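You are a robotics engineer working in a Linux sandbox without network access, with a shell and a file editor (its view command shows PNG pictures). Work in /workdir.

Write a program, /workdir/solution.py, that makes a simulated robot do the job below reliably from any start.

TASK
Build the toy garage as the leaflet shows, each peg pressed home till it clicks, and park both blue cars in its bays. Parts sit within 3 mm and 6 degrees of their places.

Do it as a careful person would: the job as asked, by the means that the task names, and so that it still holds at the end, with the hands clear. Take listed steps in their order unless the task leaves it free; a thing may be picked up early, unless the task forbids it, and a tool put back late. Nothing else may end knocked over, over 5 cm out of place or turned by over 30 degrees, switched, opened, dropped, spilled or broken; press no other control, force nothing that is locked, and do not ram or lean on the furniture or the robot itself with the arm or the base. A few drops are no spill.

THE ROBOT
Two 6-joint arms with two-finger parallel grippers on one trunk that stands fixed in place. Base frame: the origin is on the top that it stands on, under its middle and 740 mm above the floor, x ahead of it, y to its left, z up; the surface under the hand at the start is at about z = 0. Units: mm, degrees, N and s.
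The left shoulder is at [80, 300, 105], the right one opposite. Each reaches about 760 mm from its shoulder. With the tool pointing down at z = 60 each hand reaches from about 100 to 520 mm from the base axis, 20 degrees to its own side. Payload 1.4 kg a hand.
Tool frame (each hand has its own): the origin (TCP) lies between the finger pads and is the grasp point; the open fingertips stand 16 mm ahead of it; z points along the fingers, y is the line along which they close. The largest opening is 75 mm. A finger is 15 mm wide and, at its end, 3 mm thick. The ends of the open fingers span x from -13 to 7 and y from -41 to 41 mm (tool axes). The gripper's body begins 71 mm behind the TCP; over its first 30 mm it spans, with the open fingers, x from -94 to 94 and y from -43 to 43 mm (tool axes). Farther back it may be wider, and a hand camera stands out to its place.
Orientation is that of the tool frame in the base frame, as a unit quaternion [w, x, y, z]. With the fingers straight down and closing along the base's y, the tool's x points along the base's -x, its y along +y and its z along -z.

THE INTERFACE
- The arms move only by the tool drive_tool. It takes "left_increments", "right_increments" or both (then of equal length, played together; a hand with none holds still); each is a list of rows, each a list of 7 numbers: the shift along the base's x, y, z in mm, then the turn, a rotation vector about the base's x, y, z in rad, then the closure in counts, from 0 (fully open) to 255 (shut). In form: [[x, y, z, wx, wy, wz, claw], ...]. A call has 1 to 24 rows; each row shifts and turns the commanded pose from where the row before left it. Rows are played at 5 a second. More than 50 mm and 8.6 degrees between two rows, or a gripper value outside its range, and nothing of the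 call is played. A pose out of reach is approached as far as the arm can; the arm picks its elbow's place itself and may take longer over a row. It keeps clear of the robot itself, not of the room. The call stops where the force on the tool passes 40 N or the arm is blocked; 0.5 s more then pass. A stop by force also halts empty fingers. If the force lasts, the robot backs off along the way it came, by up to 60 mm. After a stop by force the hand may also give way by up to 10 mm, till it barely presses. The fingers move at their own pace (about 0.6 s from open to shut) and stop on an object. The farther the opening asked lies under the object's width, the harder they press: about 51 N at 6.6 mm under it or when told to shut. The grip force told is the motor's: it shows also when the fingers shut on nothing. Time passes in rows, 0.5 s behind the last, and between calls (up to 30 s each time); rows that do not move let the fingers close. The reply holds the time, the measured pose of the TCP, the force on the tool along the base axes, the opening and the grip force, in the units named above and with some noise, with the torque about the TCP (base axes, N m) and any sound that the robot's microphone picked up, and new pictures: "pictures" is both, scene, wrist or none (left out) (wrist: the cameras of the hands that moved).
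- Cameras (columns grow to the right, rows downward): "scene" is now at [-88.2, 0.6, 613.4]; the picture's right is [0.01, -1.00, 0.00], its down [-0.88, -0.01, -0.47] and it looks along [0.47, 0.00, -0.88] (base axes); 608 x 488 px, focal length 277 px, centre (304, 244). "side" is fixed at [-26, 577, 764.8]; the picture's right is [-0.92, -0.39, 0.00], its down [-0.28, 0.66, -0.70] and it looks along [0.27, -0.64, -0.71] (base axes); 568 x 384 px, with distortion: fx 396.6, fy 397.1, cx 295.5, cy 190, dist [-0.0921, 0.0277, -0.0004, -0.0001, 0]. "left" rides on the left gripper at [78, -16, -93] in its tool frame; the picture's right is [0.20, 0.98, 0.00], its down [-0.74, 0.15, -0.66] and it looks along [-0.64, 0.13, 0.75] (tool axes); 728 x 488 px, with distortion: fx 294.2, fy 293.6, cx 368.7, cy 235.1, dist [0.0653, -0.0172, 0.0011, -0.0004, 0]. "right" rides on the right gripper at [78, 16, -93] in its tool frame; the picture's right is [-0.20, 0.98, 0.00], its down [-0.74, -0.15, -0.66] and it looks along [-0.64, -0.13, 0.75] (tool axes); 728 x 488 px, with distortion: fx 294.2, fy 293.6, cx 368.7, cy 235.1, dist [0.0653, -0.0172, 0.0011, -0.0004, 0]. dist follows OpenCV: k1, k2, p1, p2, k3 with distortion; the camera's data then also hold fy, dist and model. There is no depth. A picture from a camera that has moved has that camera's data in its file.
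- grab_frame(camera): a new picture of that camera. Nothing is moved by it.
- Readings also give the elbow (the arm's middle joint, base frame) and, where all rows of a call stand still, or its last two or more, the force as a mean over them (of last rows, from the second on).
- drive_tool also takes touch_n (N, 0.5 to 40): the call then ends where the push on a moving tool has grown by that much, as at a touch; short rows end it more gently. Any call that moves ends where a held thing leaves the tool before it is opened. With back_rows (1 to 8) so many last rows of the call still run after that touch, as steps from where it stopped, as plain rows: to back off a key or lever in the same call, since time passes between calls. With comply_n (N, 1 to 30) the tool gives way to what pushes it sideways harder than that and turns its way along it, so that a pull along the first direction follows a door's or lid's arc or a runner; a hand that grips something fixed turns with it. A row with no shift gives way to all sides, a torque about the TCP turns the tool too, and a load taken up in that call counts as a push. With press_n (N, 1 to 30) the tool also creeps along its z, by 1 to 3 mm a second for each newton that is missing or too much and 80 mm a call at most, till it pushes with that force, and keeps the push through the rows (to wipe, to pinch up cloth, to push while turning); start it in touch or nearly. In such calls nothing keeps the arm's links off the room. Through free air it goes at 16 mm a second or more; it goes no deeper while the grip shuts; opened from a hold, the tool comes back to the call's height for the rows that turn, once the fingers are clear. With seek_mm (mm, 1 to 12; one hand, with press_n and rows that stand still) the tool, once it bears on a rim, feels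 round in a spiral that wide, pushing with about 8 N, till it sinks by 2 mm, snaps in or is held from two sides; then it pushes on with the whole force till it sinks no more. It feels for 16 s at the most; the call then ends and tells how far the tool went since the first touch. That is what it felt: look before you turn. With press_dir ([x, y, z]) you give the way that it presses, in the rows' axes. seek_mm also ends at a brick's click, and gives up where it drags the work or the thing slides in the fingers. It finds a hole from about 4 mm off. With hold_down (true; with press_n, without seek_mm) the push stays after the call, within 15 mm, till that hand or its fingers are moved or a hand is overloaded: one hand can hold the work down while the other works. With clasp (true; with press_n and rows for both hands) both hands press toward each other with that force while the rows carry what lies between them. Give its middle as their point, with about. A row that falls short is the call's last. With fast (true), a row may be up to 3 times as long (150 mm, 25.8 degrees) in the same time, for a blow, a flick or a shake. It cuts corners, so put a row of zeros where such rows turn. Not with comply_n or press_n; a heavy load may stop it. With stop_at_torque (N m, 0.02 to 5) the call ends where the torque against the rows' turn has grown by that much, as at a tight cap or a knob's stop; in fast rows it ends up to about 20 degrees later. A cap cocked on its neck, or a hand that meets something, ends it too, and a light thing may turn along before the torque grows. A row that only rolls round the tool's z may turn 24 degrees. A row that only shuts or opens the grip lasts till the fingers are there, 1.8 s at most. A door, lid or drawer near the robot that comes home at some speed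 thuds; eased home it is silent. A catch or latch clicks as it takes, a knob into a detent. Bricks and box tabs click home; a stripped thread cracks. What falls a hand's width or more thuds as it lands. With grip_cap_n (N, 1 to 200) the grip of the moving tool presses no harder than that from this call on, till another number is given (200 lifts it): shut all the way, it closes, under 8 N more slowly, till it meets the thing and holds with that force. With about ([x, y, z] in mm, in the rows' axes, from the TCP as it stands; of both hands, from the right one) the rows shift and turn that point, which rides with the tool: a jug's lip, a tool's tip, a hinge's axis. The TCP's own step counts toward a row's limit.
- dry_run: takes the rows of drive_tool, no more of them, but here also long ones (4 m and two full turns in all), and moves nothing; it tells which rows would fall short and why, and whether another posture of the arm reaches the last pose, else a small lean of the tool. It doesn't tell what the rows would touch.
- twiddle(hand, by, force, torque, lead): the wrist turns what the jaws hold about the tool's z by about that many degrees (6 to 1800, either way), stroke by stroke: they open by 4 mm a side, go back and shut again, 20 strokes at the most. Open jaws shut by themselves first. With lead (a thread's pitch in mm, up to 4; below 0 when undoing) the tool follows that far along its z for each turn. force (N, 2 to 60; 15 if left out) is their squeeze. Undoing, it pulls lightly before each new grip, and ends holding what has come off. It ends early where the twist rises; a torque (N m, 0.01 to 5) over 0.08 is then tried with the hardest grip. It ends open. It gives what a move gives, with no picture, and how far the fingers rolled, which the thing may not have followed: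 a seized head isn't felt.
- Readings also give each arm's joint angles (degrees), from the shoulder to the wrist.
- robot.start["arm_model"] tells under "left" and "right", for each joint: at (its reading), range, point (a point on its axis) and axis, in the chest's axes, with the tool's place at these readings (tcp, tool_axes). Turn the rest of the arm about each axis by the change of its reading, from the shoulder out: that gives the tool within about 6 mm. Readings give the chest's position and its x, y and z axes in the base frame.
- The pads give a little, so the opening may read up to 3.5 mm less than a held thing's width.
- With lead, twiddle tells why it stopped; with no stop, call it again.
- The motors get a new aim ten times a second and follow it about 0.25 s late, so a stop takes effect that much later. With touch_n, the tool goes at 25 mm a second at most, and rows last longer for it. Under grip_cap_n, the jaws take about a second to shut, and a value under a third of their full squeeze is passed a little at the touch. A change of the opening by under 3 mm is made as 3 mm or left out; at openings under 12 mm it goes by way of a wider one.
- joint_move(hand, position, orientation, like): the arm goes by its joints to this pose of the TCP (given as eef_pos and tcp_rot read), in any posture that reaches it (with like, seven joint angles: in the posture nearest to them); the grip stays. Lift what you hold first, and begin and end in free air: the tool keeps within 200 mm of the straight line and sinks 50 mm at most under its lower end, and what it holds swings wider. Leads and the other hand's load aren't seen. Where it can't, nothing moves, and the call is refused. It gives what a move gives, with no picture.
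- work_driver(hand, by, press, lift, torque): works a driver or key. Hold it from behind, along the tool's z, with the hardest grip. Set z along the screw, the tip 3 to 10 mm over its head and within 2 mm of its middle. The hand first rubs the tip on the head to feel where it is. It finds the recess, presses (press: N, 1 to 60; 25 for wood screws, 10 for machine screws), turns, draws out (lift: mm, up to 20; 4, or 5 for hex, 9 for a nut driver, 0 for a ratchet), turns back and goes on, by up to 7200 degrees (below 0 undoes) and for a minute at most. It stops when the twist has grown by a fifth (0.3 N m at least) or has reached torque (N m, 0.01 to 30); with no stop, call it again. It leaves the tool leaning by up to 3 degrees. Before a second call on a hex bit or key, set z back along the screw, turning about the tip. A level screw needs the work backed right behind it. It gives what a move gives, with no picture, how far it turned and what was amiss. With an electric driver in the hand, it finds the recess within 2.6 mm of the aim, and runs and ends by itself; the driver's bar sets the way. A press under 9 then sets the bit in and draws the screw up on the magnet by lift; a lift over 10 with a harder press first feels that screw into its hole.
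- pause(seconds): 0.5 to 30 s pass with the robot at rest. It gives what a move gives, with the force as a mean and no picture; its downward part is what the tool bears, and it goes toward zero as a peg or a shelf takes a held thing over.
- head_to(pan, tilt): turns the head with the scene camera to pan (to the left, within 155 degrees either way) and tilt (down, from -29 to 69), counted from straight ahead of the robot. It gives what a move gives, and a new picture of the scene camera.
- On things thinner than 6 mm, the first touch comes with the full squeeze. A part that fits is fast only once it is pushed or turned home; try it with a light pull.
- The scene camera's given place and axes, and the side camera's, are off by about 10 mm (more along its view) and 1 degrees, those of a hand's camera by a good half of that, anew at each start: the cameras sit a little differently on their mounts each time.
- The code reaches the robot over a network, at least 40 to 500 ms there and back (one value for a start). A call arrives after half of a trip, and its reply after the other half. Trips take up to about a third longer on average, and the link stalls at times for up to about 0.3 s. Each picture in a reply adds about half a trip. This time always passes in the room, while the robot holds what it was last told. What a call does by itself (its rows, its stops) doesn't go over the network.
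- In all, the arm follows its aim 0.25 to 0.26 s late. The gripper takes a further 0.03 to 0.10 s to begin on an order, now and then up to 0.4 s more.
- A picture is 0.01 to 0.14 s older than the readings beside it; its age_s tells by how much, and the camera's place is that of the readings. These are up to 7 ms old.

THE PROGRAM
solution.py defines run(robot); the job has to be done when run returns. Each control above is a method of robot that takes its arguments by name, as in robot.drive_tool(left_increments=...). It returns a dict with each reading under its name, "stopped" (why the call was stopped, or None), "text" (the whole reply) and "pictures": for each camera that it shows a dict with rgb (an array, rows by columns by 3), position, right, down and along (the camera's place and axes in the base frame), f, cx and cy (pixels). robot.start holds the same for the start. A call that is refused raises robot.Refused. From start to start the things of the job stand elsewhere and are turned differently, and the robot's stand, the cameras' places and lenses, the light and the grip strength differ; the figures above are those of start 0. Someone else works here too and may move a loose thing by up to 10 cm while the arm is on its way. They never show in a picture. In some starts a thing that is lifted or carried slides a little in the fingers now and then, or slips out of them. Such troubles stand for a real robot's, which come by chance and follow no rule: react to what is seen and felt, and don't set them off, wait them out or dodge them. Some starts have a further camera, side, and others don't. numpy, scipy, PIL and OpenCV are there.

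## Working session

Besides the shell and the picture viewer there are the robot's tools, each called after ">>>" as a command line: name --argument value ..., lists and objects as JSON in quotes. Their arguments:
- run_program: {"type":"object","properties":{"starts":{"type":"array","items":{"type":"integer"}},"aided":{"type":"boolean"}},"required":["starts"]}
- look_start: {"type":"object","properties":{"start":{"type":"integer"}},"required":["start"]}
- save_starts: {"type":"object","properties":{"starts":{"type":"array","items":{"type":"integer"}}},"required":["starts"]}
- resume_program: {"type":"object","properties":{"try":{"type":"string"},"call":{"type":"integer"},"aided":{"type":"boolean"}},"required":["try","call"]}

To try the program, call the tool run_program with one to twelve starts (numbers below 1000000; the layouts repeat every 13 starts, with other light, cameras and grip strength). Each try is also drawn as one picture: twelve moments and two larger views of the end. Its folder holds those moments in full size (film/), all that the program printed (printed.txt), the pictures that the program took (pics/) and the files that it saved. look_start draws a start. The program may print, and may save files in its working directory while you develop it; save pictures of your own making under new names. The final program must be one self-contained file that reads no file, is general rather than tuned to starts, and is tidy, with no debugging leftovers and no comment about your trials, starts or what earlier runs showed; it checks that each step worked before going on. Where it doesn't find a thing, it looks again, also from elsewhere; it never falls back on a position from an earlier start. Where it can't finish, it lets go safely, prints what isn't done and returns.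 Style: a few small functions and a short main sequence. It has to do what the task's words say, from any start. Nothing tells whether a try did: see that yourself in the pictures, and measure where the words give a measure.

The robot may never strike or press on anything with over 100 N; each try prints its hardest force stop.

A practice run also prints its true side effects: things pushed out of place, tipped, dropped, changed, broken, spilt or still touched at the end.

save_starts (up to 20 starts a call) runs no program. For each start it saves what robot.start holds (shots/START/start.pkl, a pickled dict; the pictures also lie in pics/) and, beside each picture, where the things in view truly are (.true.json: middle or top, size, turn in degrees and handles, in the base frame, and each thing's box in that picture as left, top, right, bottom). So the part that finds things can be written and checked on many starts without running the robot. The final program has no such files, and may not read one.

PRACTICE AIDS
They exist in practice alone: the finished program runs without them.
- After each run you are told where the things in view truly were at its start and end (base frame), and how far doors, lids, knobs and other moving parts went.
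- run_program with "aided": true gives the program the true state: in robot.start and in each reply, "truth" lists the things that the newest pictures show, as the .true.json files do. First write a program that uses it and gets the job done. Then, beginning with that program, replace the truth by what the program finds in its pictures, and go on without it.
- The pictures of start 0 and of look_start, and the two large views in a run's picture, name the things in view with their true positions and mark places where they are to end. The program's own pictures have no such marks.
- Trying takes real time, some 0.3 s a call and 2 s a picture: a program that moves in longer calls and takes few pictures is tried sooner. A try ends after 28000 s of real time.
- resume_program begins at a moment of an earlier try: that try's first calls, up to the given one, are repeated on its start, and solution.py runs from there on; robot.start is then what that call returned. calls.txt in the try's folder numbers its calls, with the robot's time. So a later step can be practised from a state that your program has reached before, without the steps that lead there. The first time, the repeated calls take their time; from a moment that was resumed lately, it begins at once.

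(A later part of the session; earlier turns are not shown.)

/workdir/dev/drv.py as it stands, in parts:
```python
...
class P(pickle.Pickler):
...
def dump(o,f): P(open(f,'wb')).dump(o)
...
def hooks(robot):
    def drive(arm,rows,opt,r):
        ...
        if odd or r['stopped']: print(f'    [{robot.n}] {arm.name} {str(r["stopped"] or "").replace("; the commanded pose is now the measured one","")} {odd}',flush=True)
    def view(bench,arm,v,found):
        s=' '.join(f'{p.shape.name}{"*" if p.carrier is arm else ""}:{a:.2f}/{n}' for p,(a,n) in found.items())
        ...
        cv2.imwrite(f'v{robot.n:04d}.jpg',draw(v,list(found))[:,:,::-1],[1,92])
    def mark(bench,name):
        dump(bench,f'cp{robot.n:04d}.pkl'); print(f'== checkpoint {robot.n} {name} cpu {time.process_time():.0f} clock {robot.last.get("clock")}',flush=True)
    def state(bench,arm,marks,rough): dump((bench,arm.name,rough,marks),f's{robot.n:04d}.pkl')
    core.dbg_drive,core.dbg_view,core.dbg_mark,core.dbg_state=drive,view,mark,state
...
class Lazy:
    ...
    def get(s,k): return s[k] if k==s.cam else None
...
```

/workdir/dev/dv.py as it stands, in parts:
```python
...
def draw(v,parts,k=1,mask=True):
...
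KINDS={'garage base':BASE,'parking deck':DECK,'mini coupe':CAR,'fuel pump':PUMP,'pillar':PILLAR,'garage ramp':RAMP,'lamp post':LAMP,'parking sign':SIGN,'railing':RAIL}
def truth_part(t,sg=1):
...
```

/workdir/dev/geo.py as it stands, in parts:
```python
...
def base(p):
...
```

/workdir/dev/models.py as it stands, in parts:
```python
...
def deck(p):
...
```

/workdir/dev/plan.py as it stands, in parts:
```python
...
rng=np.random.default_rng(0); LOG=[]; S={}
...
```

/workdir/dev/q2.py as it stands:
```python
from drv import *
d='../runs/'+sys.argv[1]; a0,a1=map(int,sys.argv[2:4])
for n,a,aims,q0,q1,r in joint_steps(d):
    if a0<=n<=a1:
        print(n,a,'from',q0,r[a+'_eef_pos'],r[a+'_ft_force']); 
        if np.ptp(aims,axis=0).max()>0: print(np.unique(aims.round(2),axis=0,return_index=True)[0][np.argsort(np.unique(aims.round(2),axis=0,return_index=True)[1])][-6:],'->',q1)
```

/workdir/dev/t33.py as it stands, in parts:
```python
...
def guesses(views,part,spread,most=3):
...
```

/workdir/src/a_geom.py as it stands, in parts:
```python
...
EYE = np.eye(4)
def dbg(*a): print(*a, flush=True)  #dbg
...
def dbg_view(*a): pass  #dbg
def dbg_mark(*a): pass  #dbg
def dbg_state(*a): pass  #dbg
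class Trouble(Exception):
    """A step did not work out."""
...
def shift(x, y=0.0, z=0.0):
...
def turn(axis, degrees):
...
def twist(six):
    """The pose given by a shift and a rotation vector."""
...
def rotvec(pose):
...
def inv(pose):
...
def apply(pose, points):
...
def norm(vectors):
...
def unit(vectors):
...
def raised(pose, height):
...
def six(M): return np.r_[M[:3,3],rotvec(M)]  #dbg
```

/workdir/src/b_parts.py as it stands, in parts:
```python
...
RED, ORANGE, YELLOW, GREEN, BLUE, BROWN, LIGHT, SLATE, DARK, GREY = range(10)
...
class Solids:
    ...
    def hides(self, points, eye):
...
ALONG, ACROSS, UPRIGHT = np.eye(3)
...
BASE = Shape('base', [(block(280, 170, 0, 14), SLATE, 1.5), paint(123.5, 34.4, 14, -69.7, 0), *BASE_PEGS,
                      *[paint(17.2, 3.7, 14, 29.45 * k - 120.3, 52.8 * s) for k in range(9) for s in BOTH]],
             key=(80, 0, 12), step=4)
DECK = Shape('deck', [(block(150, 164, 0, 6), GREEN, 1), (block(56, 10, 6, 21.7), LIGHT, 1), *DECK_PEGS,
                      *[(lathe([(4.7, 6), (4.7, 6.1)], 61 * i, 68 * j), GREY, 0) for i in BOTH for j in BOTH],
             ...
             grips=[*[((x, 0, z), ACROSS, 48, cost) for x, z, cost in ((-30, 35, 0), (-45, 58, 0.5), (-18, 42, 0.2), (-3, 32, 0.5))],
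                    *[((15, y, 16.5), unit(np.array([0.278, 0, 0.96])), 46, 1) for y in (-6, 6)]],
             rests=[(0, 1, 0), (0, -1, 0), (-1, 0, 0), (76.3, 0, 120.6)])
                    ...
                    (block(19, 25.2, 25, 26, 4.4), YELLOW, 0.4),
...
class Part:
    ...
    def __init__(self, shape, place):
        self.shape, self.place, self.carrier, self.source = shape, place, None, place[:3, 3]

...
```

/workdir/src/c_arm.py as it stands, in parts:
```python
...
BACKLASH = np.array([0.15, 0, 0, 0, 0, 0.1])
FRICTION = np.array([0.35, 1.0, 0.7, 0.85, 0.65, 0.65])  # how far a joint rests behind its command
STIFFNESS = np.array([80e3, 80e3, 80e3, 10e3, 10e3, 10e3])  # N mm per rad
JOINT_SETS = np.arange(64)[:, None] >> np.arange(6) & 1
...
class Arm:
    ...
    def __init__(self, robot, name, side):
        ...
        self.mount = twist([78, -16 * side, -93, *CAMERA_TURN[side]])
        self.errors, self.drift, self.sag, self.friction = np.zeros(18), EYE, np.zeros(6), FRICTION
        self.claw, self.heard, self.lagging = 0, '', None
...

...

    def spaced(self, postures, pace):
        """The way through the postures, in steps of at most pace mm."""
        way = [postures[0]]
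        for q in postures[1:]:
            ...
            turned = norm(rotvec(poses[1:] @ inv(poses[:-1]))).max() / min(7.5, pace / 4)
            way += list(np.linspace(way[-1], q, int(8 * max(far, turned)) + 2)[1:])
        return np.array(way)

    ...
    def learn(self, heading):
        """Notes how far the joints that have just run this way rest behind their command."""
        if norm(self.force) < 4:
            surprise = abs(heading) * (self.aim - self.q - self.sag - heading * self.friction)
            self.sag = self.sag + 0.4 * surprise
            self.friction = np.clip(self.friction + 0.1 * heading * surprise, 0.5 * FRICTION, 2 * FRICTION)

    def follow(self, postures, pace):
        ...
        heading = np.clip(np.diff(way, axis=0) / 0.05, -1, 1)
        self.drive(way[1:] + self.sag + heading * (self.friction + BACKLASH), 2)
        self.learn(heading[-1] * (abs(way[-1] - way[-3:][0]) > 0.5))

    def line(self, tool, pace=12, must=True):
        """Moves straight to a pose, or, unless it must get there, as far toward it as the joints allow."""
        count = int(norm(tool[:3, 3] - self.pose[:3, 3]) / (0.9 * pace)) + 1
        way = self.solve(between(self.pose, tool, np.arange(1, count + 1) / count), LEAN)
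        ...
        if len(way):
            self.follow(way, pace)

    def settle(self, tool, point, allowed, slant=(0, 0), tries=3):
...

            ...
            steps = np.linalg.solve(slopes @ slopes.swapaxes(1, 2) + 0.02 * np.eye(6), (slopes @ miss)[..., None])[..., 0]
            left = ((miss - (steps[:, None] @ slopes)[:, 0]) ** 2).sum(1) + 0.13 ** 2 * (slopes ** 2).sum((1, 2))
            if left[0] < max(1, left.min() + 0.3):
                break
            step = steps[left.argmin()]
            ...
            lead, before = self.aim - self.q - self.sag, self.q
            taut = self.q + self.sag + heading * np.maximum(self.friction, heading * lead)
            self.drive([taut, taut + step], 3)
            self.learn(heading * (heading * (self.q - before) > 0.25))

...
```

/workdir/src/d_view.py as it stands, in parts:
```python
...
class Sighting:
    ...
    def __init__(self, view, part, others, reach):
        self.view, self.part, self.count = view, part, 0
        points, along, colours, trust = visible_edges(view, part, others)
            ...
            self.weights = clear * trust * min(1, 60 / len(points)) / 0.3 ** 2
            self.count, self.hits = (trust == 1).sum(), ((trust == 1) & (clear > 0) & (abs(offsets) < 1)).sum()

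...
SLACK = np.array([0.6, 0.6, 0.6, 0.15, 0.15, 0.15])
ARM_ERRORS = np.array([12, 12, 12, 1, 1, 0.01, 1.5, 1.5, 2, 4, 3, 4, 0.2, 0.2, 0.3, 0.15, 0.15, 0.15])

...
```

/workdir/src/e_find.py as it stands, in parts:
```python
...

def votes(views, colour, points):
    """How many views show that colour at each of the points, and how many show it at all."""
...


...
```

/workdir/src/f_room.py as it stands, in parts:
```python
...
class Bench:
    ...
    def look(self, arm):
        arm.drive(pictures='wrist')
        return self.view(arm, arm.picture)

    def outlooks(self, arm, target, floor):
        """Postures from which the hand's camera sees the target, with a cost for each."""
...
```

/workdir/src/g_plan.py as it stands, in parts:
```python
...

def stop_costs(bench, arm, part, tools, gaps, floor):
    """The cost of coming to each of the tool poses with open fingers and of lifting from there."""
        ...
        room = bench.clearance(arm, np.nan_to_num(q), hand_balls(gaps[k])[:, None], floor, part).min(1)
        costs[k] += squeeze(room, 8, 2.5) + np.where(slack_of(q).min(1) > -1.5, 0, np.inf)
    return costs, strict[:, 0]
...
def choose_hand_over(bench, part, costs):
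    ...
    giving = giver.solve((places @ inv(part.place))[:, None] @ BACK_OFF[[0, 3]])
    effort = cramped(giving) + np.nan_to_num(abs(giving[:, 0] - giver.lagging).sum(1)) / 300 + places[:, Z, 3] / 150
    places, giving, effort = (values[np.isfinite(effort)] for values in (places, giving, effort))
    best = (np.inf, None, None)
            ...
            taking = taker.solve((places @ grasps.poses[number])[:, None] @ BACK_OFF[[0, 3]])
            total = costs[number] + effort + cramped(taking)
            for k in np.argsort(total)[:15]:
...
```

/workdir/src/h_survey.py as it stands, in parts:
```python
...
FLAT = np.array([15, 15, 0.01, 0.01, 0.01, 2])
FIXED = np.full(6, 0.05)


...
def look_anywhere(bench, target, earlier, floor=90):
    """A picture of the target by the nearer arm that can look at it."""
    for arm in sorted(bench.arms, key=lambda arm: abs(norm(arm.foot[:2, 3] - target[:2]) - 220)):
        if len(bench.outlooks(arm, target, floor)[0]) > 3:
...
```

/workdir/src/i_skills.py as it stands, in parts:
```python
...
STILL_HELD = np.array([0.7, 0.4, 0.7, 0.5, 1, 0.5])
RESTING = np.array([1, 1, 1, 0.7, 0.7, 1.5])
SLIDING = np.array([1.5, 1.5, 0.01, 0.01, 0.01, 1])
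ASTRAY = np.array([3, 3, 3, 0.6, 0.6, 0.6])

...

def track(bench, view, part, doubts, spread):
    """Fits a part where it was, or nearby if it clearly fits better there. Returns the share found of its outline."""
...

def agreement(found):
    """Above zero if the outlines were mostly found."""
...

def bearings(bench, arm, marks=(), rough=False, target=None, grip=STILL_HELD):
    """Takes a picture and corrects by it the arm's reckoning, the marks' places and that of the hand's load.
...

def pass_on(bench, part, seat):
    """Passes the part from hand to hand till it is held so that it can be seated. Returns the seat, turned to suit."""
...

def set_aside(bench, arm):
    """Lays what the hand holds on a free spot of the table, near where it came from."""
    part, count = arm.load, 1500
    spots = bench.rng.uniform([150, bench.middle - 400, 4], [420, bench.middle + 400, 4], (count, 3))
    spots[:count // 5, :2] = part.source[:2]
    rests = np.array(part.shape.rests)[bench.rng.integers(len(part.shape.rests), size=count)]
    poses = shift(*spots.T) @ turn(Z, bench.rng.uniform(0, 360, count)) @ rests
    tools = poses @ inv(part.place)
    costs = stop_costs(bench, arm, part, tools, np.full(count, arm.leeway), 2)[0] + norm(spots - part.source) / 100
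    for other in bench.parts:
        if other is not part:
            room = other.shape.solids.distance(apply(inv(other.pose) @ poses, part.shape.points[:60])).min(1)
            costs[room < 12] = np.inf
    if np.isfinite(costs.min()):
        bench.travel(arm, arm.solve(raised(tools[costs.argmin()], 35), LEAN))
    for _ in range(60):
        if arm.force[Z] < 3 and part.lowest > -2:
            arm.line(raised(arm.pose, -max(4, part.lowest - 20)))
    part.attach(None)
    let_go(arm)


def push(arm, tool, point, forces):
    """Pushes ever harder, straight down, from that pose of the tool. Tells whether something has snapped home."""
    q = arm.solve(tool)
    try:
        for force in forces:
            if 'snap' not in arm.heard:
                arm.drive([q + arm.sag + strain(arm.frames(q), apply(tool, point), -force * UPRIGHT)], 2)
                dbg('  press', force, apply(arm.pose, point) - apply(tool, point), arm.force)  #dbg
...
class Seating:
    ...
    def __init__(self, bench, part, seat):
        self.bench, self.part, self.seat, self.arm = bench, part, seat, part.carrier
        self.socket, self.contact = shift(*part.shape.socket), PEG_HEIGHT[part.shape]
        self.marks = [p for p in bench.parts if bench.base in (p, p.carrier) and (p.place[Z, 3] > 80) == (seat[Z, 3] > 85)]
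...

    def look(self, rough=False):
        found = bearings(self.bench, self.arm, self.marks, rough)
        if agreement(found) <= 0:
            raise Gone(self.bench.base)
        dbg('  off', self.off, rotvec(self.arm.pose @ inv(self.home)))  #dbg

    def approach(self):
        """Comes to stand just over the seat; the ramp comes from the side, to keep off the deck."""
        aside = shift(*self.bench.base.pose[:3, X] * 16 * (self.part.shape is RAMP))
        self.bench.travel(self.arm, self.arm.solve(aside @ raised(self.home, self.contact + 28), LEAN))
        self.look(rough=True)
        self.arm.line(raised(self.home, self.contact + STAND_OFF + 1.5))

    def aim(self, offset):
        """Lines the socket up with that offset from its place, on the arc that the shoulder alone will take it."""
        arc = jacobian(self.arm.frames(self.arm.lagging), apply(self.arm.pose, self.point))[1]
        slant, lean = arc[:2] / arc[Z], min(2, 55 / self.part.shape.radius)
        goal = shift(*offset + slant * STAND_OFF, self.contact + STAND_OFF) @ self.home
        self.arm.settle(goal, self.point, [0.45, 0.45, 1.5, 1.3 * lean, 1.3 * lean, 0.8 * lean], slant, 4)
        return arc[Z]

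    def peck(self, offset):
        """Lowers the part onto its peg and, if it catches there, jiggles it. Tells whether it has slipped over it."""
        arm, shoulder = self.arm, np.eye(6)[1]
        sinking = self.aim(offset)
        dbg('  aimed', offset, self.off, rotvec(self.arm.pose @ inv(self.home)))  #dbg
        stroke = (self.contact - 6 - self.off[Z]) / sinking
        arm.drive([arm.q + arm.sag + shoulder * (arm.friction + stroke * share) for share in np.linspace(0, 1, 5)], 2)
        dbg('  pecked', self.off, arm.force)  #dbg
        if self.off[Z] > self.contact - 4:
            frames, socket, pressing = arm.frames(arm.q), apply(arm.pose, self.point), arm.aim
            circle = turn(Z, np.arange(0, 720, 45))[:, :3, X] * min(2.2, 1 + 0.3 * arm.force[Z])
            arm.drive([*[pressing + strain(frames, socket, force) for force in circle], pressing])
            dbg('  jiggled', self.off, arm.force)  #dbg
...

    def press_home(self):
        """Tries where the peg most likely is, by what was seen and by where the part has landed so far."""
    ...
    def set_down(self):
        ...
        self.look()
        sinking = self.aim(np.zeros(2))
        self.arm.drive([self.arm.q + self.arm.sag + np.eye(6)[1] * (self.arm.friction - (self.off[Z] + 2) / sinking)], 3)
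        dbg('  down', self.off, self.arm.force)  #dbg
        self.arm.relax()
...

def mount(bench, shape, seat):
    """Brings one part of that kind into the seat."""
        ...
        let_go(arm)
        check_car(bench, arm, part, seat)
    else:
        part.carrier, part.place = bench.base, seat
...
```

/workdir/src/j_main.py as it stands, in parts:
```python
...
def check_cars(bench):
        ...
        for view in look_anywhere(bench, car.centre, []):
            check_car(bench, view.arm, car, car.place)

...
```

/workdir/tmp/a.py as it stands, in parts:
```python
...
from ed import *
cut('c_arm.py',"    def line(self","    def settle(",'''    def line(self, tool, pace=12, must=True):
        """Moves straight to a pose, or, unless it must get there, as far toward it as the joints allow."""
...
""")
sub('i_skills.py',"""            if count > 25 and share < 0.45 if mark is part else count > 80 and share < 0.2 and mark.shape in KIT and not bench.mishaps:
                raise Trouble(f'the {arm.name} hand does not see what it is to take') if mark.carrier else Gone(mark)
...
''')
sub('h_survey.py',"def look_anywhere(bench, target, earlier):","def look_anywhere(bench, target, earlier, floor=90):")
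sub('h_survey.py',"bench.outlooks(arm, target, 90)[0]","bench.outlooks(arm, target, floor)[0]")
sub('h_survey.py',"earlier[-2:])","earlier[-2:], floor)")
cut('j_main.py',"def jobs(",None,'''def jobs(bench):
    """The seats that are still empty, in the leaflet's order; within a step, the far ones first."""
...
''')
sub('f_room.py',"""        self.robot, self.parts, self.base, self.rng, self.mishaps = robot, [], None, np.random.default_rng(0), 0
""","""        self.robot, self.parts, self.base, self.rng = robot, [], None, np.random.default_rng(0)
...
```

View /workdir/tmp/m.png

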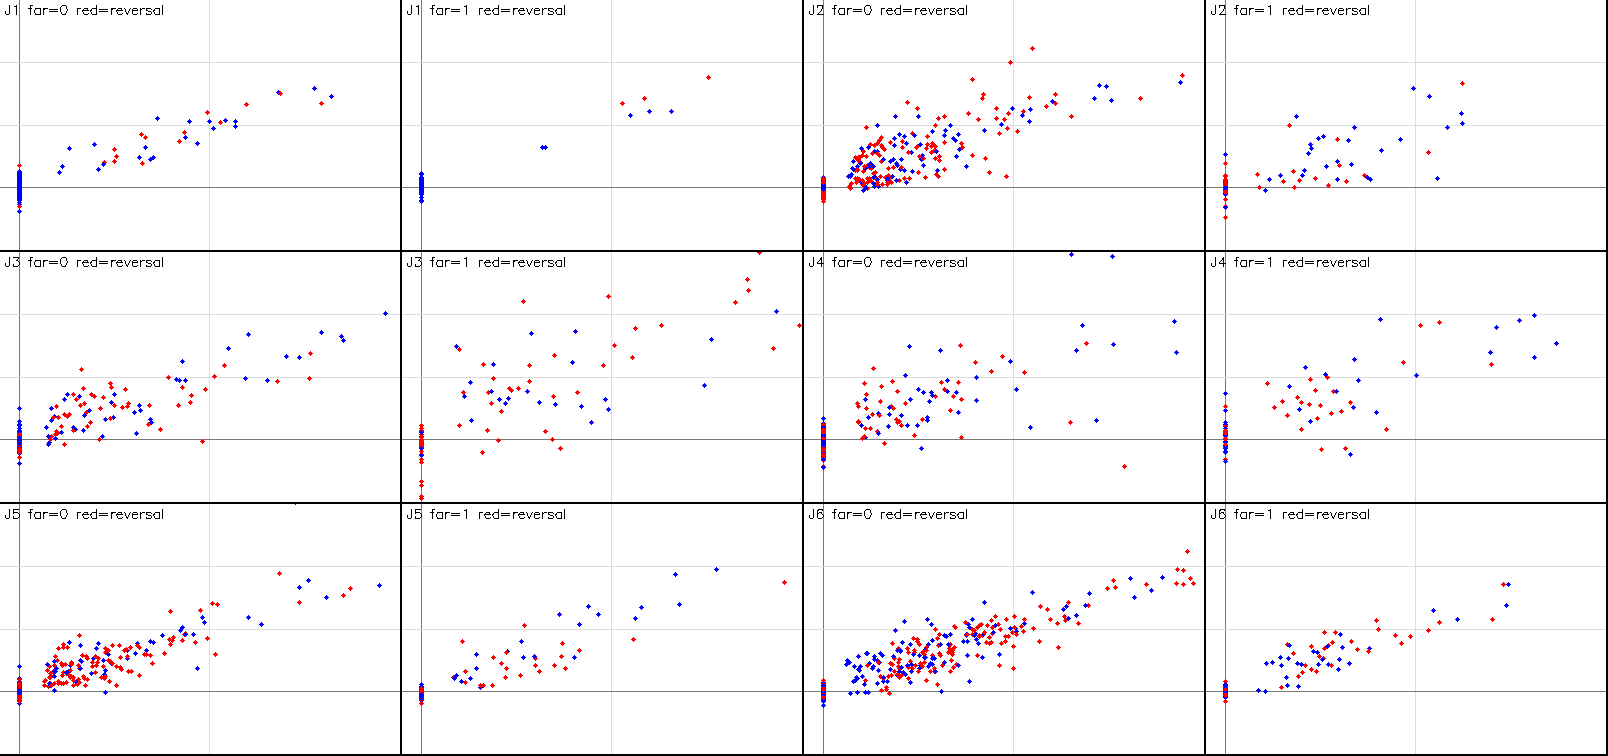

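```bash
cd /workdir; cp -r src tmp/src_ctx6
cat > tmp/e1.py <<'E'
import sys; sys.path.insert(0,'/workdir/tmp')
from ed import *
f='c_arm.py'
sub(f,"""FRICTION = np.array([0.35, 1.0, 0.7, 0.85, 0.65, 0.65])  # how far a joint rests behind its command
""","""FRICTION = np.array([0.33, 0.3, 0.27, 0.6, 0.67, 0.58])  # how far a joint without load rests behind its command
JERK = np.array([0.11, 0.15, 0.15, 0.18, 0.12, 0.12])  # how far a small step of a joint may go amiss
TOUCH = 4.5  # a force that tells of contact
""")
sub(f,"self.sag, self.friction = np.zeros(18), EYE, np.zeros(6), FRICTION","self.sag, self.rubbing = np.zeros(18), EYE, np.zeros(6), FRICTION")
sub(f,'''    def spaced(self, postures, pace):
        """The way through the postures, in steps of at most pace mm."""
''','''    def friction(self, q):
        """How far each joint rests behind its command; the arm's own weight adds to it."""
        frames = chain(self.foot, q)
        return self.rubbing + abs(strain(frames, apply(frames[3], (30, 0, 0)), 28 * UPRIGHT)) * [0, 0.12, 0.12, 0.12, 0, 0]

    def spaced(self, postures, pace):
        """The way through the postures, in steps of at most pace mm; a low pace also keeps the joints slow."""
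''')
sub(f,"""            way += list(np.linspace(way[-1], q, int(8 * max(far, turned)) + 2)[1:])
""","""            count = int(max(8 * far, 8 * turned, abs(q - way[-1]).max() / (pace / 10) ** 2))
            way += list(np.linspace(way[-1], q, count + 2)[1:])
""")
sub(f,"""        if norm(self.force) < 4:
            surprise = abs(heading) * (self.aim - self.q - self.sag - heading * self.friction)
""","""        if norm(self.force) < TOUCH:
            surprise = abs(heading) * (self.aim - self.q - self.sag - heading * self.friction(self.q))
""")
sub(f,"self.friction = np.clip(self.friction + 0.1 * heading * surprise, 0.5 * FRICTION, 2 * FRICTION)","self.rubbing = np.clip(self.rubbing + 0.08 * heading * surprise, FRICTION - 0.3, FRICTION + 0.5)")
sub(f,"heading * (self.friction + BACKLASH), 2)","heading * (self.friction(way[1:]) + BACKLASH), 2)")
sub(f,"abs(way[-1] - way[-3:][0]) > 0.5)","abs(way[-1] - way[-5:][0]) > 0.5)")
sub(f,"""    def line(self, tool, pace=12, must=True):
""","""    def line(self, tool, must=True):
""")
sub(f,"/ (0.9 * pace)) + 1","/ 8) + 1")
sub(f,"self.follow(way, pace)","self.follow(way, 12)")
sub(f,"""            left = ((miss - (steps[:, None] @ slopes)[:, 0]) ** 2).sum(1) + 0.13 ** 2 * (slopes ** 2).sum((1, 2))
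            if left[0] < max(1, left.min() + 0.3):
""","""            jerks = JERK * [1, 1, max(1, (75 / self.q[2]) ** 2), 1, 1, 1]
            left = ((miss - (steps[:, None] @ slopes)[:, 0]) ** 2).sum(1) + (slopes ** 2).sum(2) @ jerks ** 2
            if left[0] < max(1, left.min() + 0.3) or norm(self.force) > TOUCH:
""")
sub(f,"np.maximum(self.friction, heading * lead)","np.maximum(self.friction(self.q), heading * lead)")
sub(f,"self.drive([taut, taut + step], 3)","self.drive([taut, taut + step / 2, taut + step], 3)")
f='d_view.py'
sub(f,"self.view, self.part, self.count = view, part, 0","self.view, self.part, self.count, self.closeness = view, part, 0, np.zeros(2)")
sub(f,"""            self.count, self.hits =""","""            stakes = np.where(colours == GREY, 0.5, 1)
            self.closeness = np.array([stakes @ ((clear > 0) / (1 + (offsets / 1.5) ** 2)), stakes.sum()])
            self.count, self.hits =""")
f='e_find.py'
sub(f,'''def votes(''','''def guesses(views, part, spread):
    """A few unlike places near a part's present one, where it fits its colours best."""
    pivot, frame = shift(*apply(part.place, part.shape.centre)), part.pose @ inv(part.place)
    moves = np.random.default_rng(0).normal(size=(2500, 6)) * 2 * spread * (spread >= 3)
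    places = pivot @ twist(moves) @ inv(pivot) @ part.place
    for count, margin in ((50, 2), (160, 1.2)):
        places = places[np.argsort(-match(views, part.shape, frame @ places, count, margin))[:300]]
    for _ in range(3):
        if len(places):
            yield places[0]
            places = places[distance_between(part.shape, places[0], places) > 5]


def track(views, part, doubts, spread, others):
    """Fits a part where it was, or nearby if it clearly fits better there. Returns how well it fits (0 to 1)."""
    others, fits = [other for other in others if other is not part], []
    for place, reaches in [(part.place, (3, 2, 2)), (part.place, (8, 5, 3, 2)),
                           *[(place, (6, 4, 2, 2)) for place in guesses(views, part, spread)]]:
        trial = copy.copy(part)
        trial.place = place
        adjust(copies(views), {trial: spread if fits else doubts}, others, reaches, slack=FIXED)
        found, sought = sum(Sighting(view, trial, others, 2).closeness for view in views)
        fits.append((found / max(sought, 25) - 0.07 * bool(fits), found / sought if sought > 12 else 1, trial.place))
    dbg('      track', part.shape.name, np.round([f[0] for f in fits], 2), six(max(fits, key=lambda fit: fit[0])[2] @ inv(part.place)))  #dbg
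    _, fit, part.place = max(fits, key=lambda fit: fit[0])
    return fit


def votes(''')
f='f_room.py'
cut(f,"    def outlooks(",None,'''    def outlooks(self, arm, target, floor, most_slant=48, other=None):
        """Postures from which the hand's camera sees the target, with a cost for each."""
        azimuth, slant, roll, distance = self.rng.uniform([0, 0, 0, 190], [360, most_slant, 360, 360], (1500, 4)).T
        cameras = shift(*target) @ turn(Z, azimuth) @ turn(Y, 180 + slant) @ turn(Z, roll) @ shift(0, 0, -distance)
        q = arm.solve(cameras @ turn(X, -20) @ inv(arm.camera))
        k = np.flatnonzero(slack_of(q) > 6)
        k = k[self.clearance(arm, q[k], self.laden(arm), floor, other=other) > 35] if len(k) else k
        return q[k], (distance[k] / 220) ** 2 + (slant[k] / most_slant) ** 2

    def unhidden(self, part, eye):
        """The share of a held part that neither its arm nor other parts hide from that point."""
        points, arm = apply(part.pose, part.shape.points[:40]), part.carrier
        middles, radii = body_balls(arm, arm.lagging, hand_balls(arm.gap))
        rays = unit(points - eye)
        along = (middles - eye) @ rays.T
        hidden = ((norm(middles - eye)[:, None] ** 2 - along ** 2 < (radii[:, None] + 2.5) ** 2) & (along < norm(points - eye))).any(0)
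        for other in self.parts:
            if other.carrier is self.base:
                hidden |= other.shape.solids.hides(*(apply(inv(other.pose), p) for p in (points, eye)))
        return 1 - hidden.mean()


''')
f='g_plan.py'
sub(f,'''def stop_costs(''','''def unsteady(q):
    """The cost of a straight way on which the joints have far to turn or the arm is nearly stretched."""
    turned = abs(q[..., -1, :] - q[..., 0, :]).sum(-1)
    return np.nan_to_num((np.maximum(turned - 45, 0) / 20) ** 2 + (np.maximum(60 - q[..., 0, 2], 0) / 18) ** 2)


def stop_costs(''')
sub(f,"costs[k] += squeeze(room, 8, 2.5) + np.where","costs[k] += squeeze(room, 8, 2.5) + unsteady(q[:, :4]) + np.where")
sub(f,"""    effort = cramped(giving) + np.nan_to_num(abs(giving[:, 0] - giver.lagging).sum(1)) / 300 + places[:, Z, 3] / 150
""","""    effort = cramped(giving) + unsteady(giving) + places[:, Z, 3] / 150
    effort += np.nan_to_num(abs(giving[:, 0] - giver.lagging).sum(1)) / 300
""")
sub(f,"total = costs[number] + effort + cramped(taking)","total = costs[number] + effort + cramped(taking) + unsteady(taking)")
f='h_survey.py'
sub(f,'''    """A picture of the target by the nearer arm that can look at it."""
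    for arm in sorted(bench.arms, key=lambda arm: abs(norm(arm.foot[:2, 3] - target[:2]) - 220)):''','''    """A picture of the target by the nearer arm that can look at it, with an empty hand if possible."""
    for arm in sorted(bench.arms, key=lambda arm: (bool(arm.load), abs(norm(arm.foot[:2, 3] - target[:2]) - 220))):''')
sub('b_parts.py',"unit(np.array([0.278, 0, 0.96])), 46, 1)","unit(np.array([0.278, 0, 0.96])), 42, 1)")
sub('b_parts.py',"shape, place, None, place[:3, 3]","shape, place, None, place")
f='i_skills.py'
cut(f,"def track(","def agreement(","")
cut(f,"def bearings(","def pass_on(",'''def bearings(bench, view, marks, rough=False):
    """Corrects the reckoning of the arm that took the view, and the marks' places.

    Returns the share found of each mark's outline, and the number of samples looked for.
    """
    shown, found = [part for part in marks if view.shows(apply(part.pose, part.shape.points[:60])).mean() > 0.1], {}
    if shown:
        doubts = {part: FIXED if part.carrier else SLIDING if part.shape in (BASE, *TRAYS) else RESTING for part in shown}
        places, fits = [part.place for part in shown], []
        for spread in ([0, 0, 0, 0, 0, 0], [4, 4, 4, 1, 1, 1], [9, 9, 9, 1.5, 1.5, 1.5])[rough:]:
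            for part, place in zip(shown, places):
                part.place = place
            view.place()
            if any(spread):
                align(view, [part for part in shown if part.shape not in TRAYS] or shown, spread)
            found = adjust([view], doubts, bench.parts, (6, 4, 2.5, 2)[not rough:], slack=ASTRAY)
            fits.append((agreement(found), found, view.slack, [part.place for part in shown]))
            if min(share + (count < 30 or part.shape in TRAYS) for part, (share, count) in found.items()) > 0.6:
                break
        _, found, slack, fitted = max(fits, key=lambda fit: fit[0])
        view.place(slack)
        dbg_view(bench, view, found)  #dbg
        if agreement(found) > 0:
            view.arm.drift, places = view.tool @ inv(view.arm.pose) @ view.arm.drift, fitted
        for part, place in zip(shown, places):
            part.place = place
        view.place()
    return found


def check_load(bench, arm, views=(), doubts=STILL_HELD):
    """Finds how the part sits in the hand, from the views or else from a new one of the hand's own camera."""
    load, views, spread = arm.load, views or [bench.look(arm)], HELD
    if any(view.arm is arm for view in views):
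        slid = load.place @ arm.grasp
        load.place = twist(np.r_[slid[:3, 3], rotvec(slid)] * [1, 0, 1, 0, 1, 0]) @ inv(arm.grasp)
    else:
        doubts = spread = SEEN_HELD
    fit = arm.gap > 1.5 and track(views, load, doubts, spread, bench.parts)
    dbg_load(bench, arm, views, fit)  #dbg
    if fit < 0.4:
        raise Gone(load)


def opening(bench, arm, tool, gap):
    """How wide to open for a grasp: wider than needed, where there is room for it."""
    q, other = arm.solve(tool @ BACK_OFF, LEAN), bench.other(arm).lagging
    room = np.array([bench.clearance(arm, q, hand_balls(gap + 6 * k), 0, other=other).min() for k in range(6)])
    return min(75, gap + 6 * max(0, (np.minimum.accumulate(room) > min(room[0], 2.5) - 0.5).sum() - 3))


def sight(bench, arm, part, marks, rough):
    """Makes sure where the part lies from the hand that is to take it."""
    view = bench.look(arm)
    found = bearings(bench, view, marks, rough)
    if part.carrier:
        if agreement(found) < 0 and found[part][1] > 25:
            raise Trouble(f'the {arm.name} hand does not see what it is to take')
    elif track([view], part, LOOSE / 2, LOOSE, bench.parts) < 0.5:
        raise Gone(part)
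    for mark, (share, count) in found.items():
        if count > 80 and share < 0.2 and mark.shape in KIT and mark is not part and not bench.mishaps:
            raise Gone(mark.carrier or mark)


def take(bench, arm, part, number, marks):
    """Brings the open hand round the part, looking twice on the way, and shuts it."""
    grasps = GRASPS[part.shape]
    grasp, width, arm.leeway = grasps.poses[number], grasps.widths[number], grasps.gaps[number]
    arm.open(opening(bench, arm, part.pose @ grasp, arm.leeway))
    dbg('  open', arm.gap, arm.leeway)  #dbg
    bench.travel(arm, arm.solve(part.pose @ grasp @ BACK_OFF[3], LEAN), min(part.lowest, 4))
    for rough, ahead, allowed in ((True, BACK_OFF[1], 4), (False, EYE, 2.5)):
        sight(bench, arm, part, marks, rough)
        if not rough:
            arm.settle(part.pose @ grasp @ BACK_OFF[1], (0, 0, 10), [2.5, 2.5, 4, 4, 4, 4], tries=2)
        arm.line(part.pose @ grasp @ ahead)
        dbg('  line', six(inv(part.pose @ grasp @ ahead) @ arm.pose), arm.force)  #dbg
        if norm(arm.force) > TOUCH and norm((inv(part.pose @ grasp @ ahead) @ arm.pose)[:3, 3]) > allowed + 1.5:
            arm.line(arm.pose @ BACK_OFF[2], must=False)
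            raise Trouble(f'the {arm.name} hand has met something')
    arm.settle(part.pose @ grasp, (0, 0, 5), [1.5, 1.5, 1.5, 3, 3, 3])
    dbg('  at grasp', six(inv(part.pose @ grasp) @ arm.pose), arm.force)  #dbg
    arm.relax()
    place = inv(arm.pose) @ part.pose
    arm.open(0)
    dbg('  gap', arm.gap, width, arm.force)  #dbg
    if not max(1.5, 0.6 * width - 1) < arm.gap < width + 5:
        let_go(arm)
        raise Trouble(f'the {arm.name} hand has missed') if part.carrier else Gone(part)
    arm.load, arm.grasp, part.carrier, part.place = part, grasp, arm, place


def let_go(arm):
    """Opens the hand a little and draws it back."""
    arm.load = None
    arm.open(arm.leeway)
    arm.line(arm.pose @ BACK_OFF[3], must=False)


def fetch(bench, shape, seat):
    """Picks up whichever loose part of that kind suits the seat best, but first one that lies on the garage."""
    loose = [part for part in bench.parts if part.shape is shape and not part.carrier]
    if not loose:
        raise Trouble(f'no {shape.name} is to be seen')
    part, arm, number = choose_pick(bench, [part for part in loose if part.lowest > 10] or loose, bench.base.pose @ seat)
    dbg('pick', part.shape.name, part.centre, arm.name, number, (part.pose @ GRASPS[part.shape].poses[number])[:3, 2])  #dbg
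    bench.park(bench.other(arm))
    part.source = part.pose
    marks = [mark for mark in bench.parts if norm(mark.centre - part.centre) < max(130, mark.shape.radius + 30)]
    take(bench, arm, part, number, marks)
    arm.line(raised(arm.pose, 35), must=False)
    check_load(bench, arm, doubts=HELD / 2)
    return part


def hand_over(bench, part, number, posture):
    giver, taker = part.carrier, bench.other(part.carrier)
    dbg('hand over', number, posture)  #dbg
    bench.park(taker)
    bench.travel(giver, posture)
    check_load(bench, giver)
    take(bench, taker, part, number, [part])
    let_go(giver)
    bench.park(giver)
    check_load(bench, taker, doubts=HELD / 2)


''')
sub(f,"RESTING = np.array","SEEN_HELD = np.array([3, 2, 3, 1, 3, 1])\nRESTING = np.array")
cut(f,"def set_aside(","def push(",'''def set_aside(bench, arm):
    """Lays what the hand holds back where it came from or on a free spot near it, if need be as it hangs."""
    part, count = arm.load, 2000
    hanging = shift(*-part.centre[:2], -part.lowest) @ part.pose
    kinds = bench.rng.integers(len(part.shape.rests) + 1, size=count)
    spots = bench.rng.uniform([130, bench.middle - 420, 4], [430, bench.middle + 420, 4], (count, 3))
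    poses = shift(*spots.T) @ turn(Z, bench.rng.uniform(0, 360, count)) @ np.array([hanging, *part.shape.rests])[kinds]
    poses[0], kinds[0] = raised(part.source, 2), 1
    costs = norm(poses[:, :3, 3] - part.source[:3, 3]) / 100 + 20 * (kinds == 0)
    for other in bench.parts:
        if other is not part:
            room = np.minimum(other.shape.solids.distance(apply(inv(other.pose) @ poses, part.shape.points[:90])).min(1),
                              part.shape.solids.distance(apply(inv(poses) @ other.pose, other.shape.points[:40])).min(1))
            costs += 10 * np.maximum((1.5 if other.shape in TRAYS else 12) - room, 0)
    tools = poses @ inv(part.place)
    costs += stop_costs(bench, arm, part, tools, np.full(count, arm.leeway), 2)[0]
    if not np.isfinite(costs.min()):
        raise Trouble(f'there is no room to lay the {part.shape.name} down')
    bench.park(bench.other(arm))
    bench.travel(arm, arm.solve(raised(tools[costs.argmin()], 35), LEAN))
    for height in range(20, -10, -4):
        if arm.force[Z] < 3:
            arm.line(raised(tools[costs.argmin()], height), must=False)
    arm.relax()
    part.attach(None)
    let_go(arm)


''')
sub(f,"self.socket, self.contact = shift(*part.shape.socket), PEG_HEIGHT[part.shape]","self.socket, self.contact, self.lookers = shift(*part.shape.socket), PEG_HEIGHT[part.shape], [self.arm]")
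cut(f,"    def look(self, rough","    def aim(",'''    def look(self, rough=False):
        views = [self.bench.look(arm) for arm in self.lookers]
        views = [view for view in views if agreement(bearings(self.bench, view, self.marks, rough)) > 5]
        if not views:
            raise Gone(self.bench.base)
        check_load(self.bench, self.arm, views)
        dbg('  off', self.off, rotvec(self.arm.pose @ inv(self.home)))  #dbg

    def call_watcher(self):
        """Has the other hand look on from another side; for the deck, which hides its seat, that hand alone looks."""
        bench, watcher, socket = self.bench, self.bench.other(self.arm), apply(self.arm.pose, self.point)
        postures, costs = bench.outlooks(watcher, socket, 30, 70, self.arm.lagging)
        if len(postures):
            eyes = apply(watcher.frames(postures)[-1], watcher.camera[:3, 3])
            own = unit(apply(self.arm.pose, self.arm.camera[:3, 3]) - socket)
            costs += 3 * (unit(eyes - socket) @ own) ** 2 + abs(postures - watcher.lagging).sum(1) / 400
            costs -= 5 * np.array([bench.unhidden(self.part, eye) for eye in eyes])
            costs -= bench.clearance(watcher, postures, bench.laden(watcher), -50, other=self.arm.lagging) / 8
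            dbg('  watcher', len(postures), eyes[costs.argmin()] - socket, bench.unhidden(self.part, eyes[costs.argmin()]))  #dbg
            watcher.open(75)
            bench.travel(watcher, postures[costs.argmin()], 30)
            self.lookers = [watcher] if self.part.shape is DECK else [watcher, self.arm]

    def approach(self):
        """Comes to stand just over the seat; the ramp comes from the side, to keep off the deck."""
        aside = shift(*self.bench.base.pose[:3, X] * 16 * (self.part.shape is RAMP))
        self.bench.travel(self.arm, self.arm.solve(aside @ raised(self.home, self.contact + 28), LEAN))
        if self.part.shape is DECK or self.bench.mishaps:
            self.call_watcher()
        self.look(rough=True)
        self.arm.line(raised(self.home, self.contact + STAND_OFF + 1.5))

''')
sub(f,"shoulder * (arm.friction + stroke * share)","shoulder * (arm.friction(arm.q) + stroke * share)")
cut(f,"    def press_home(","def mount(",'''    def search(self, tries):
        """Tries where the peg most likely is, by what is seen and by where the part has landed so far."""
        eye = apply(self.lookers[-1].pose, self.lookers[-1].camera[:3, 3])
        pegs = self.bench.rng.normal(size=(1500, 4)) @ np.r_[0.6 * np.eye(3), [1.3 * unit(eye - self.part.centre)]]
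        near, odds = abs(pegs[:, None, :2] - pegs[:200, :2]).max(2) < 0.9, np.ones(len(pegs))
        for k in range(tries):
            self.look()
            if self.peck(pegs[(odds @ near).argmax(), :2] * (k > 0)) and self.press():
                return True
            miss = self.off - pegs - self.contact * UPRIGHT
            odds *= np.where(abs(miss[:, :2]).max(1) < 1, 0.25, 1) * (np.exp(-miss[:, Z] ** 2 / 2) + 0.1)
            self.arm.line(raised(self.arm.pose, self.contact + STAND_OFF + 2 - self.off[Z]))
        return False

    def press_home(self):
        self.approach()
        if self.lookers == [self.arm]:
            if self.search(3):
                return
            self.arm.line(raised(self.arm.pose, 6))
            self.call_watcher()
            self.look(rough=True)
        if not self.search(6):
            raise Trouble(f'the {self.part.shape.name} does not go home')

    def set_down(self):
        arm = self.arm
        self.approach()
        self.look()
        stroke = -(self.off[Z] + 2) / self.aim(np.zeros(2))
        arm.drive([arm.q + arm.sag + np.eye(6)[1] * (arm.friction(arm.q) + stroke)], 3)
        dbg('  down', self.off, self.arm.force)  #dbg
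        arm.relax()


def check_car(bench, view, car, seat):
    """Counts the car as parked if it is seen to stand well within its bay."""
    bearings(bench, view, [part for part in bench.parts if part.carrier is bench.base and part.shape is not CAR
                           and part.place[Z, 3] > 80], True)
    car.carrier, car.place = bench.base, seat
    fit = track([view], car, PARKED_CAR, PARKED_CAR, bench.parts)
    off = inv(seat) @ car.place
    dbg('  parked', fit, six(off))  #dbg
    if fit < 0.5 or norm(off[:2, 3]) > 2.2 or norm(rotvec(off)) > 4.5:
        car.attach(None)
        raise Gone(car) if fit < 0.5 else Trouble('a car stands askew')
    car.place = seat


''')
sub(f,"""        stroke = -(self.off[Z] + 2) / self.aim(np.zeros(2))
        arm.drive([arm.q + arm.sag + np.eye(6)[1] * (arm.friction(arm.q) + stroke)], 3)
""","""        sinking = self.aim(np.zeros(2))
        arm.drive([arm.q + arm.sag + np.eye(6)[1] * (arm.friction(arm.q) - (self.off[Z] + 2) / sinking)], 3)
""")
sub(f,"check_car(bench, arm, part, seat)\n    else","check_car(bench, bench.look(arm), part, seat)\n    else")
sub(f,"ASTRAY = np.array","PARKED_CAR = np.array([3, 3, 0.5, 0.3, 0.3, 4])\nASTRAY = np.array")
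sub('j_main.py',"check_car(bench, view.arm, car, car.place)","check_car(bench, view, car, car.place)")
sub('f_room.py',"""        arm.drive(pictures='wrist')
""","""        arm.drive(pictures='wrist')
        dbg_state(self, arm)  #dbg
""")
sub('a_geom.py',"def dbg_mark","def dbg_load(*a): pass  #dbg\ndef dbg_mark")
sub('h_survey.py',"FIXED = np.full(6, 0.05)\n","")
sub('d_view.py',"ARM_ERRORS = ","FIXED = np.full(6, 0.05)\nARM_ERRORS = ")
E
python tmp/e1.py && python build.py; cd dev; python - <<'E'
s=open('drv.py').read()
i=s.index("    def view(bench,arm,v,found):"); j=s.index("    def mark(")
s=s[:i]+'''    def view(bench,v,found):
        s=' '.join(f'{p.shape.name}:{a:.2f}/{n}' for p,(a,n) in found.items())
        print(f'    [{v.n}] look {v.arm.name} {np.array(v.slack)} {s}',flush=True)
        cv2.imwrite(f'v{v.n:04d}.jpg',draw(v,list(found)+[a.load for a in bench.arms if a.load])[:,:,::-1],[1,92])
    def load(bench,arm,views,fit):
        extra=''
        if robot.truth:
            tb=[t for t in robot.truth if t['name']=='garage base']; c=[t for t in robot.truth if KINDS.get(t['name']) is arm.load.shape]
            if tb and c:
                mine=arm.load.pose; t=min(c,key=lambda t:norm(apply(mine,arm.load.shape.centre)-t['centre']))
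                extra=f" truth-mine {apply(inv(truth_part(tb[0]).pose),t['centre'])-apply(inv(bench.base.pose)@mine,arm.load.shape.centre)} tilt {t['tilt']}/{np.degrees(np.arccos(mine[2,2])):.0f}"
        print(f'    [{robot.n}] load {arm.name} {fit:.2f} slid {six(arm.load.place@arm.grasp)}{extra}',flush=True)
        for v in views: cv2.imwrite(f'h{v.n:04d}.jpg',draw(v,[arm.load])[:,:,::-1],[1,92])
    core.dbg_load=load
    init=View.__init__
    def init2(s,*a,**k): init(s,*a,**k); s.n=robot.n
    View.__init__=init2
'''+s[j:]
s=s.replace("def state(bench,arm,marks,rough): dump((bench,arm.name,rough,marks),f's{robot.n:04d}.pkl')","def state(bench,arm): dump((bench,arm.name,None,None),f's{robot.n:04d}.pkl')")
open('drv.py','w').write(s)
E
cat plan.py sim.py | head -120
```

```text
# planner test without robot: perfect tracking, noisy grasps
from drv import *
import os
def cache():
    f='/workdir/tmp/pairs.pkl'; old=pickle.load(open(f,'rb')) if os.path.exists(f) else {}; new={}
    for s,g in GRASPS.items():
        key=(s.name,g.poses.round(3).tobytes(),g.gaps.tobytes())
        if key in old: g.known_pairs=old[key]
        new[key]=g.pairs()
    if set(new)!=set(old): pickle.dump(new,open(f,'wb'))
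cache()
rng=np.random.default_rng(0); LOG=[]; S={}
core.BACKLASH[:]=0
def drive(self,aims=(),still=1,**o):
    aims=np.reshape(aims,(-1,6)); S['rows']+=len(aims)+still
    if len(aims): self.q=self.lagging=self.aim=aims[-1]
def follow(self,postures,pace):
    way=self.spaced([self.lagging,*postures],pace); b=S['bench']
    self.drive(way[1:])
def settle(self,tool,*a,**k):
    q=self.solve(tool)
    if slack_of(q)>-3: self.drive([q])
def open_(self,gap):
    self.gap=gap if gap else self.leeway-PLAY-0.9 if self.leeway<75 else 47
Arm.drive,Arm.follow,Arm.settle,Arm.open,Arm.relax=drive,follow,settle,open_,lambda s:None
def bearings(bench,arm,marks=(),rough=False,target=None,grip=None):
    if arm.load and grip is not None: arm.load.place=twist(rng.normal(size=6)*[1,0,1,0,1.2,0])@inv(arm.grasp)
    return {p:(1,100) for p in marks}
core.bearings=bearings
def push(arm,tool,point,f): return True
core.push=push
Seating.peck=lambda s,o:(s.aim(o),True)[1]
core.dbg=lambda *a:LOG.append(a)
def load(st):
    f=f'/workdir/tmp/b{st}.pkl'; T=truth_of(st)
    if os.path.exists(f): bench=undump(f)
    else:
        bench=undump('/workdir/tmp/b1.pkl'); bench.parts=[p for p in bench.parts if p.shape in TRAYS]
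    for shape in missing(bench):
        for t in T:
            if KINDS.get(t['name']) is shape and not any(p.shape is shape and norm(p.centre-t['centre'])<25 for p in bench.parts):
                p=truth_part(t); p.place=raised(p.place,-2)
                if t['tilt']>5: p.place=min((truth_part(t,sg).place for sg in (1,-1)),key=lambda M:abs(apply(M,shape.corners)[:,2].min()-3))
                bench.parts.append(p)
                if shape is BASE: bench.base=p
    for p in bench.parts: p.source=p.centre
    bench.mishaps=0; bench.middle=bench.base.centre[1]; bench.fence(max(440,*[p.centre[0]+20 for p in bench.parts]))
    for a in bench.arms: a.q=a.lagging=a.aim=a.parked; a.sag=np.zeros(6); a.friction=np.zeros(6); a.load=None; a.gap=75; a.force=np.zeros(3)
    return bench
def job(bench,verbose=False):
    S['bench']=bench; S['rows']=0; out=[]
    for shape,seat in list(jobs(bench)):
        LOG.clear(); err=''
        for bench.mishaps in range(3):
            try: mount(bench,shape,seat); break
            except Trouble as e:
                err+=' !'+str(e)
                if verbose: print(traceback.format_exc()[-700:]); [print(*l) for l in LOG]
        else:
            for a in bench.arms: a.load=None; a.q=a.lagging=a.aim=a.parked
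            p=next(p for p in bench.parts if p.shape is shape and p.carrier is not bench.base); p.carrier,p.place=bench.base,seat; err+=' FAILED'
        d=[l for l in LOG if l[0]=='  direct']; h=sum(l[0]=='hand over' for l in LOG)
        out.append(f"{shape.name[:3]}{'H'*h}:{d[-1][2].min() if d else -1:.0f}{d[-1][1][0] if d else ''}{err}")
    return ' '.join(out)
if __name__=='__main__':
    for a in sys.argv[1:]:
        st,_,yaw=a.partition(':'); bench=load(int(st.rstrip('v'))); t=time.time()
        rng=np.random.default_rng(int(os.environ.get('SEED',0))); bench.rng=np.random.default_rng(int(os.environ.get('SEED',0)))
        if yaw: bench.base.place=bench.base.place@turn(Z,float(yaw))
        print(a,'base',bench.base.centre[:2].round(),rotvec(bench.base.pose)[2].round(),job(bench,'v' in st),round(time.time()-t),flush=True)
# kinematic stand-in for the robot: no pictures, perfect tracking
from dv import *
class Kin:
    class Refused(Exception): pass
    def __init__(s,st):
        s.start=st; s.r=dict(st); s.q={}; s.n=0; s.rows=0
        for h,sg in (('left',1),('right',-1)): s.q[h]=Arm(Fake(st),h,sg).q
    def drive_tool(s,**k):
        s.n+=1
        for h,sg in (('left',1),('right',-1)):
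            rows=k.get(h+'_increments')
            if rows is None: continue
            f=shift(60,300*sg,0); T=chain(f,s.q[h])[-1]; s.rows+=len(rows)
            for r in rows:
                assert norm(np.array(r[:3]))<=50 and np.degrees(norm(np.array(r[3:6])))<=8.6,r
                T=T.copy(); T[:3,3]+=r[:3]; T[:3,:3]=Rotation.from_rotvec(r[3:6]).as_matrix()@T[:3,:3]
            q=s.q[h]=unchain(f,T); a=-sg
            s.r=dict(s.r); s.r[h+'_joint angles']=[a*q[0],q[1],0,q[2],q[3],90-a*q[4],a*q[5]]
            s.r[h+'_eef_pos']=T[:3,3]; s.r[h+'_tcp_rot']=np.roll(Rotation.from_matrix(T[:3,:3]).as_quat(),1); s.r[h+'_gripper_width']=75*(1-rows[-1][6]/255); s.r['stopped']=None
        return s.r
    def grab_frame(s,camera): return s.start
if __name__=='__main__':
  for st in range(13):
    robot=Kin(pickle.load(open(f'../shots/{st}/start.pkl','rb'))); t=time.time()
    bench=Bench(robot); base=find_base(bench); bench.parts.append(base); bench.fence(base.centre[Y],440)
    views=tour(bench,base); print(st,[a.parked[0] for a in bench.arms],[sum(v.arm is a for v in views) for a in bench.arms],robot.n,robot.rows,time.time()-t)
    if st in (0,6): 
        for v in views: print(v.arm.name,v.q,v.pose[:3,3])
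```

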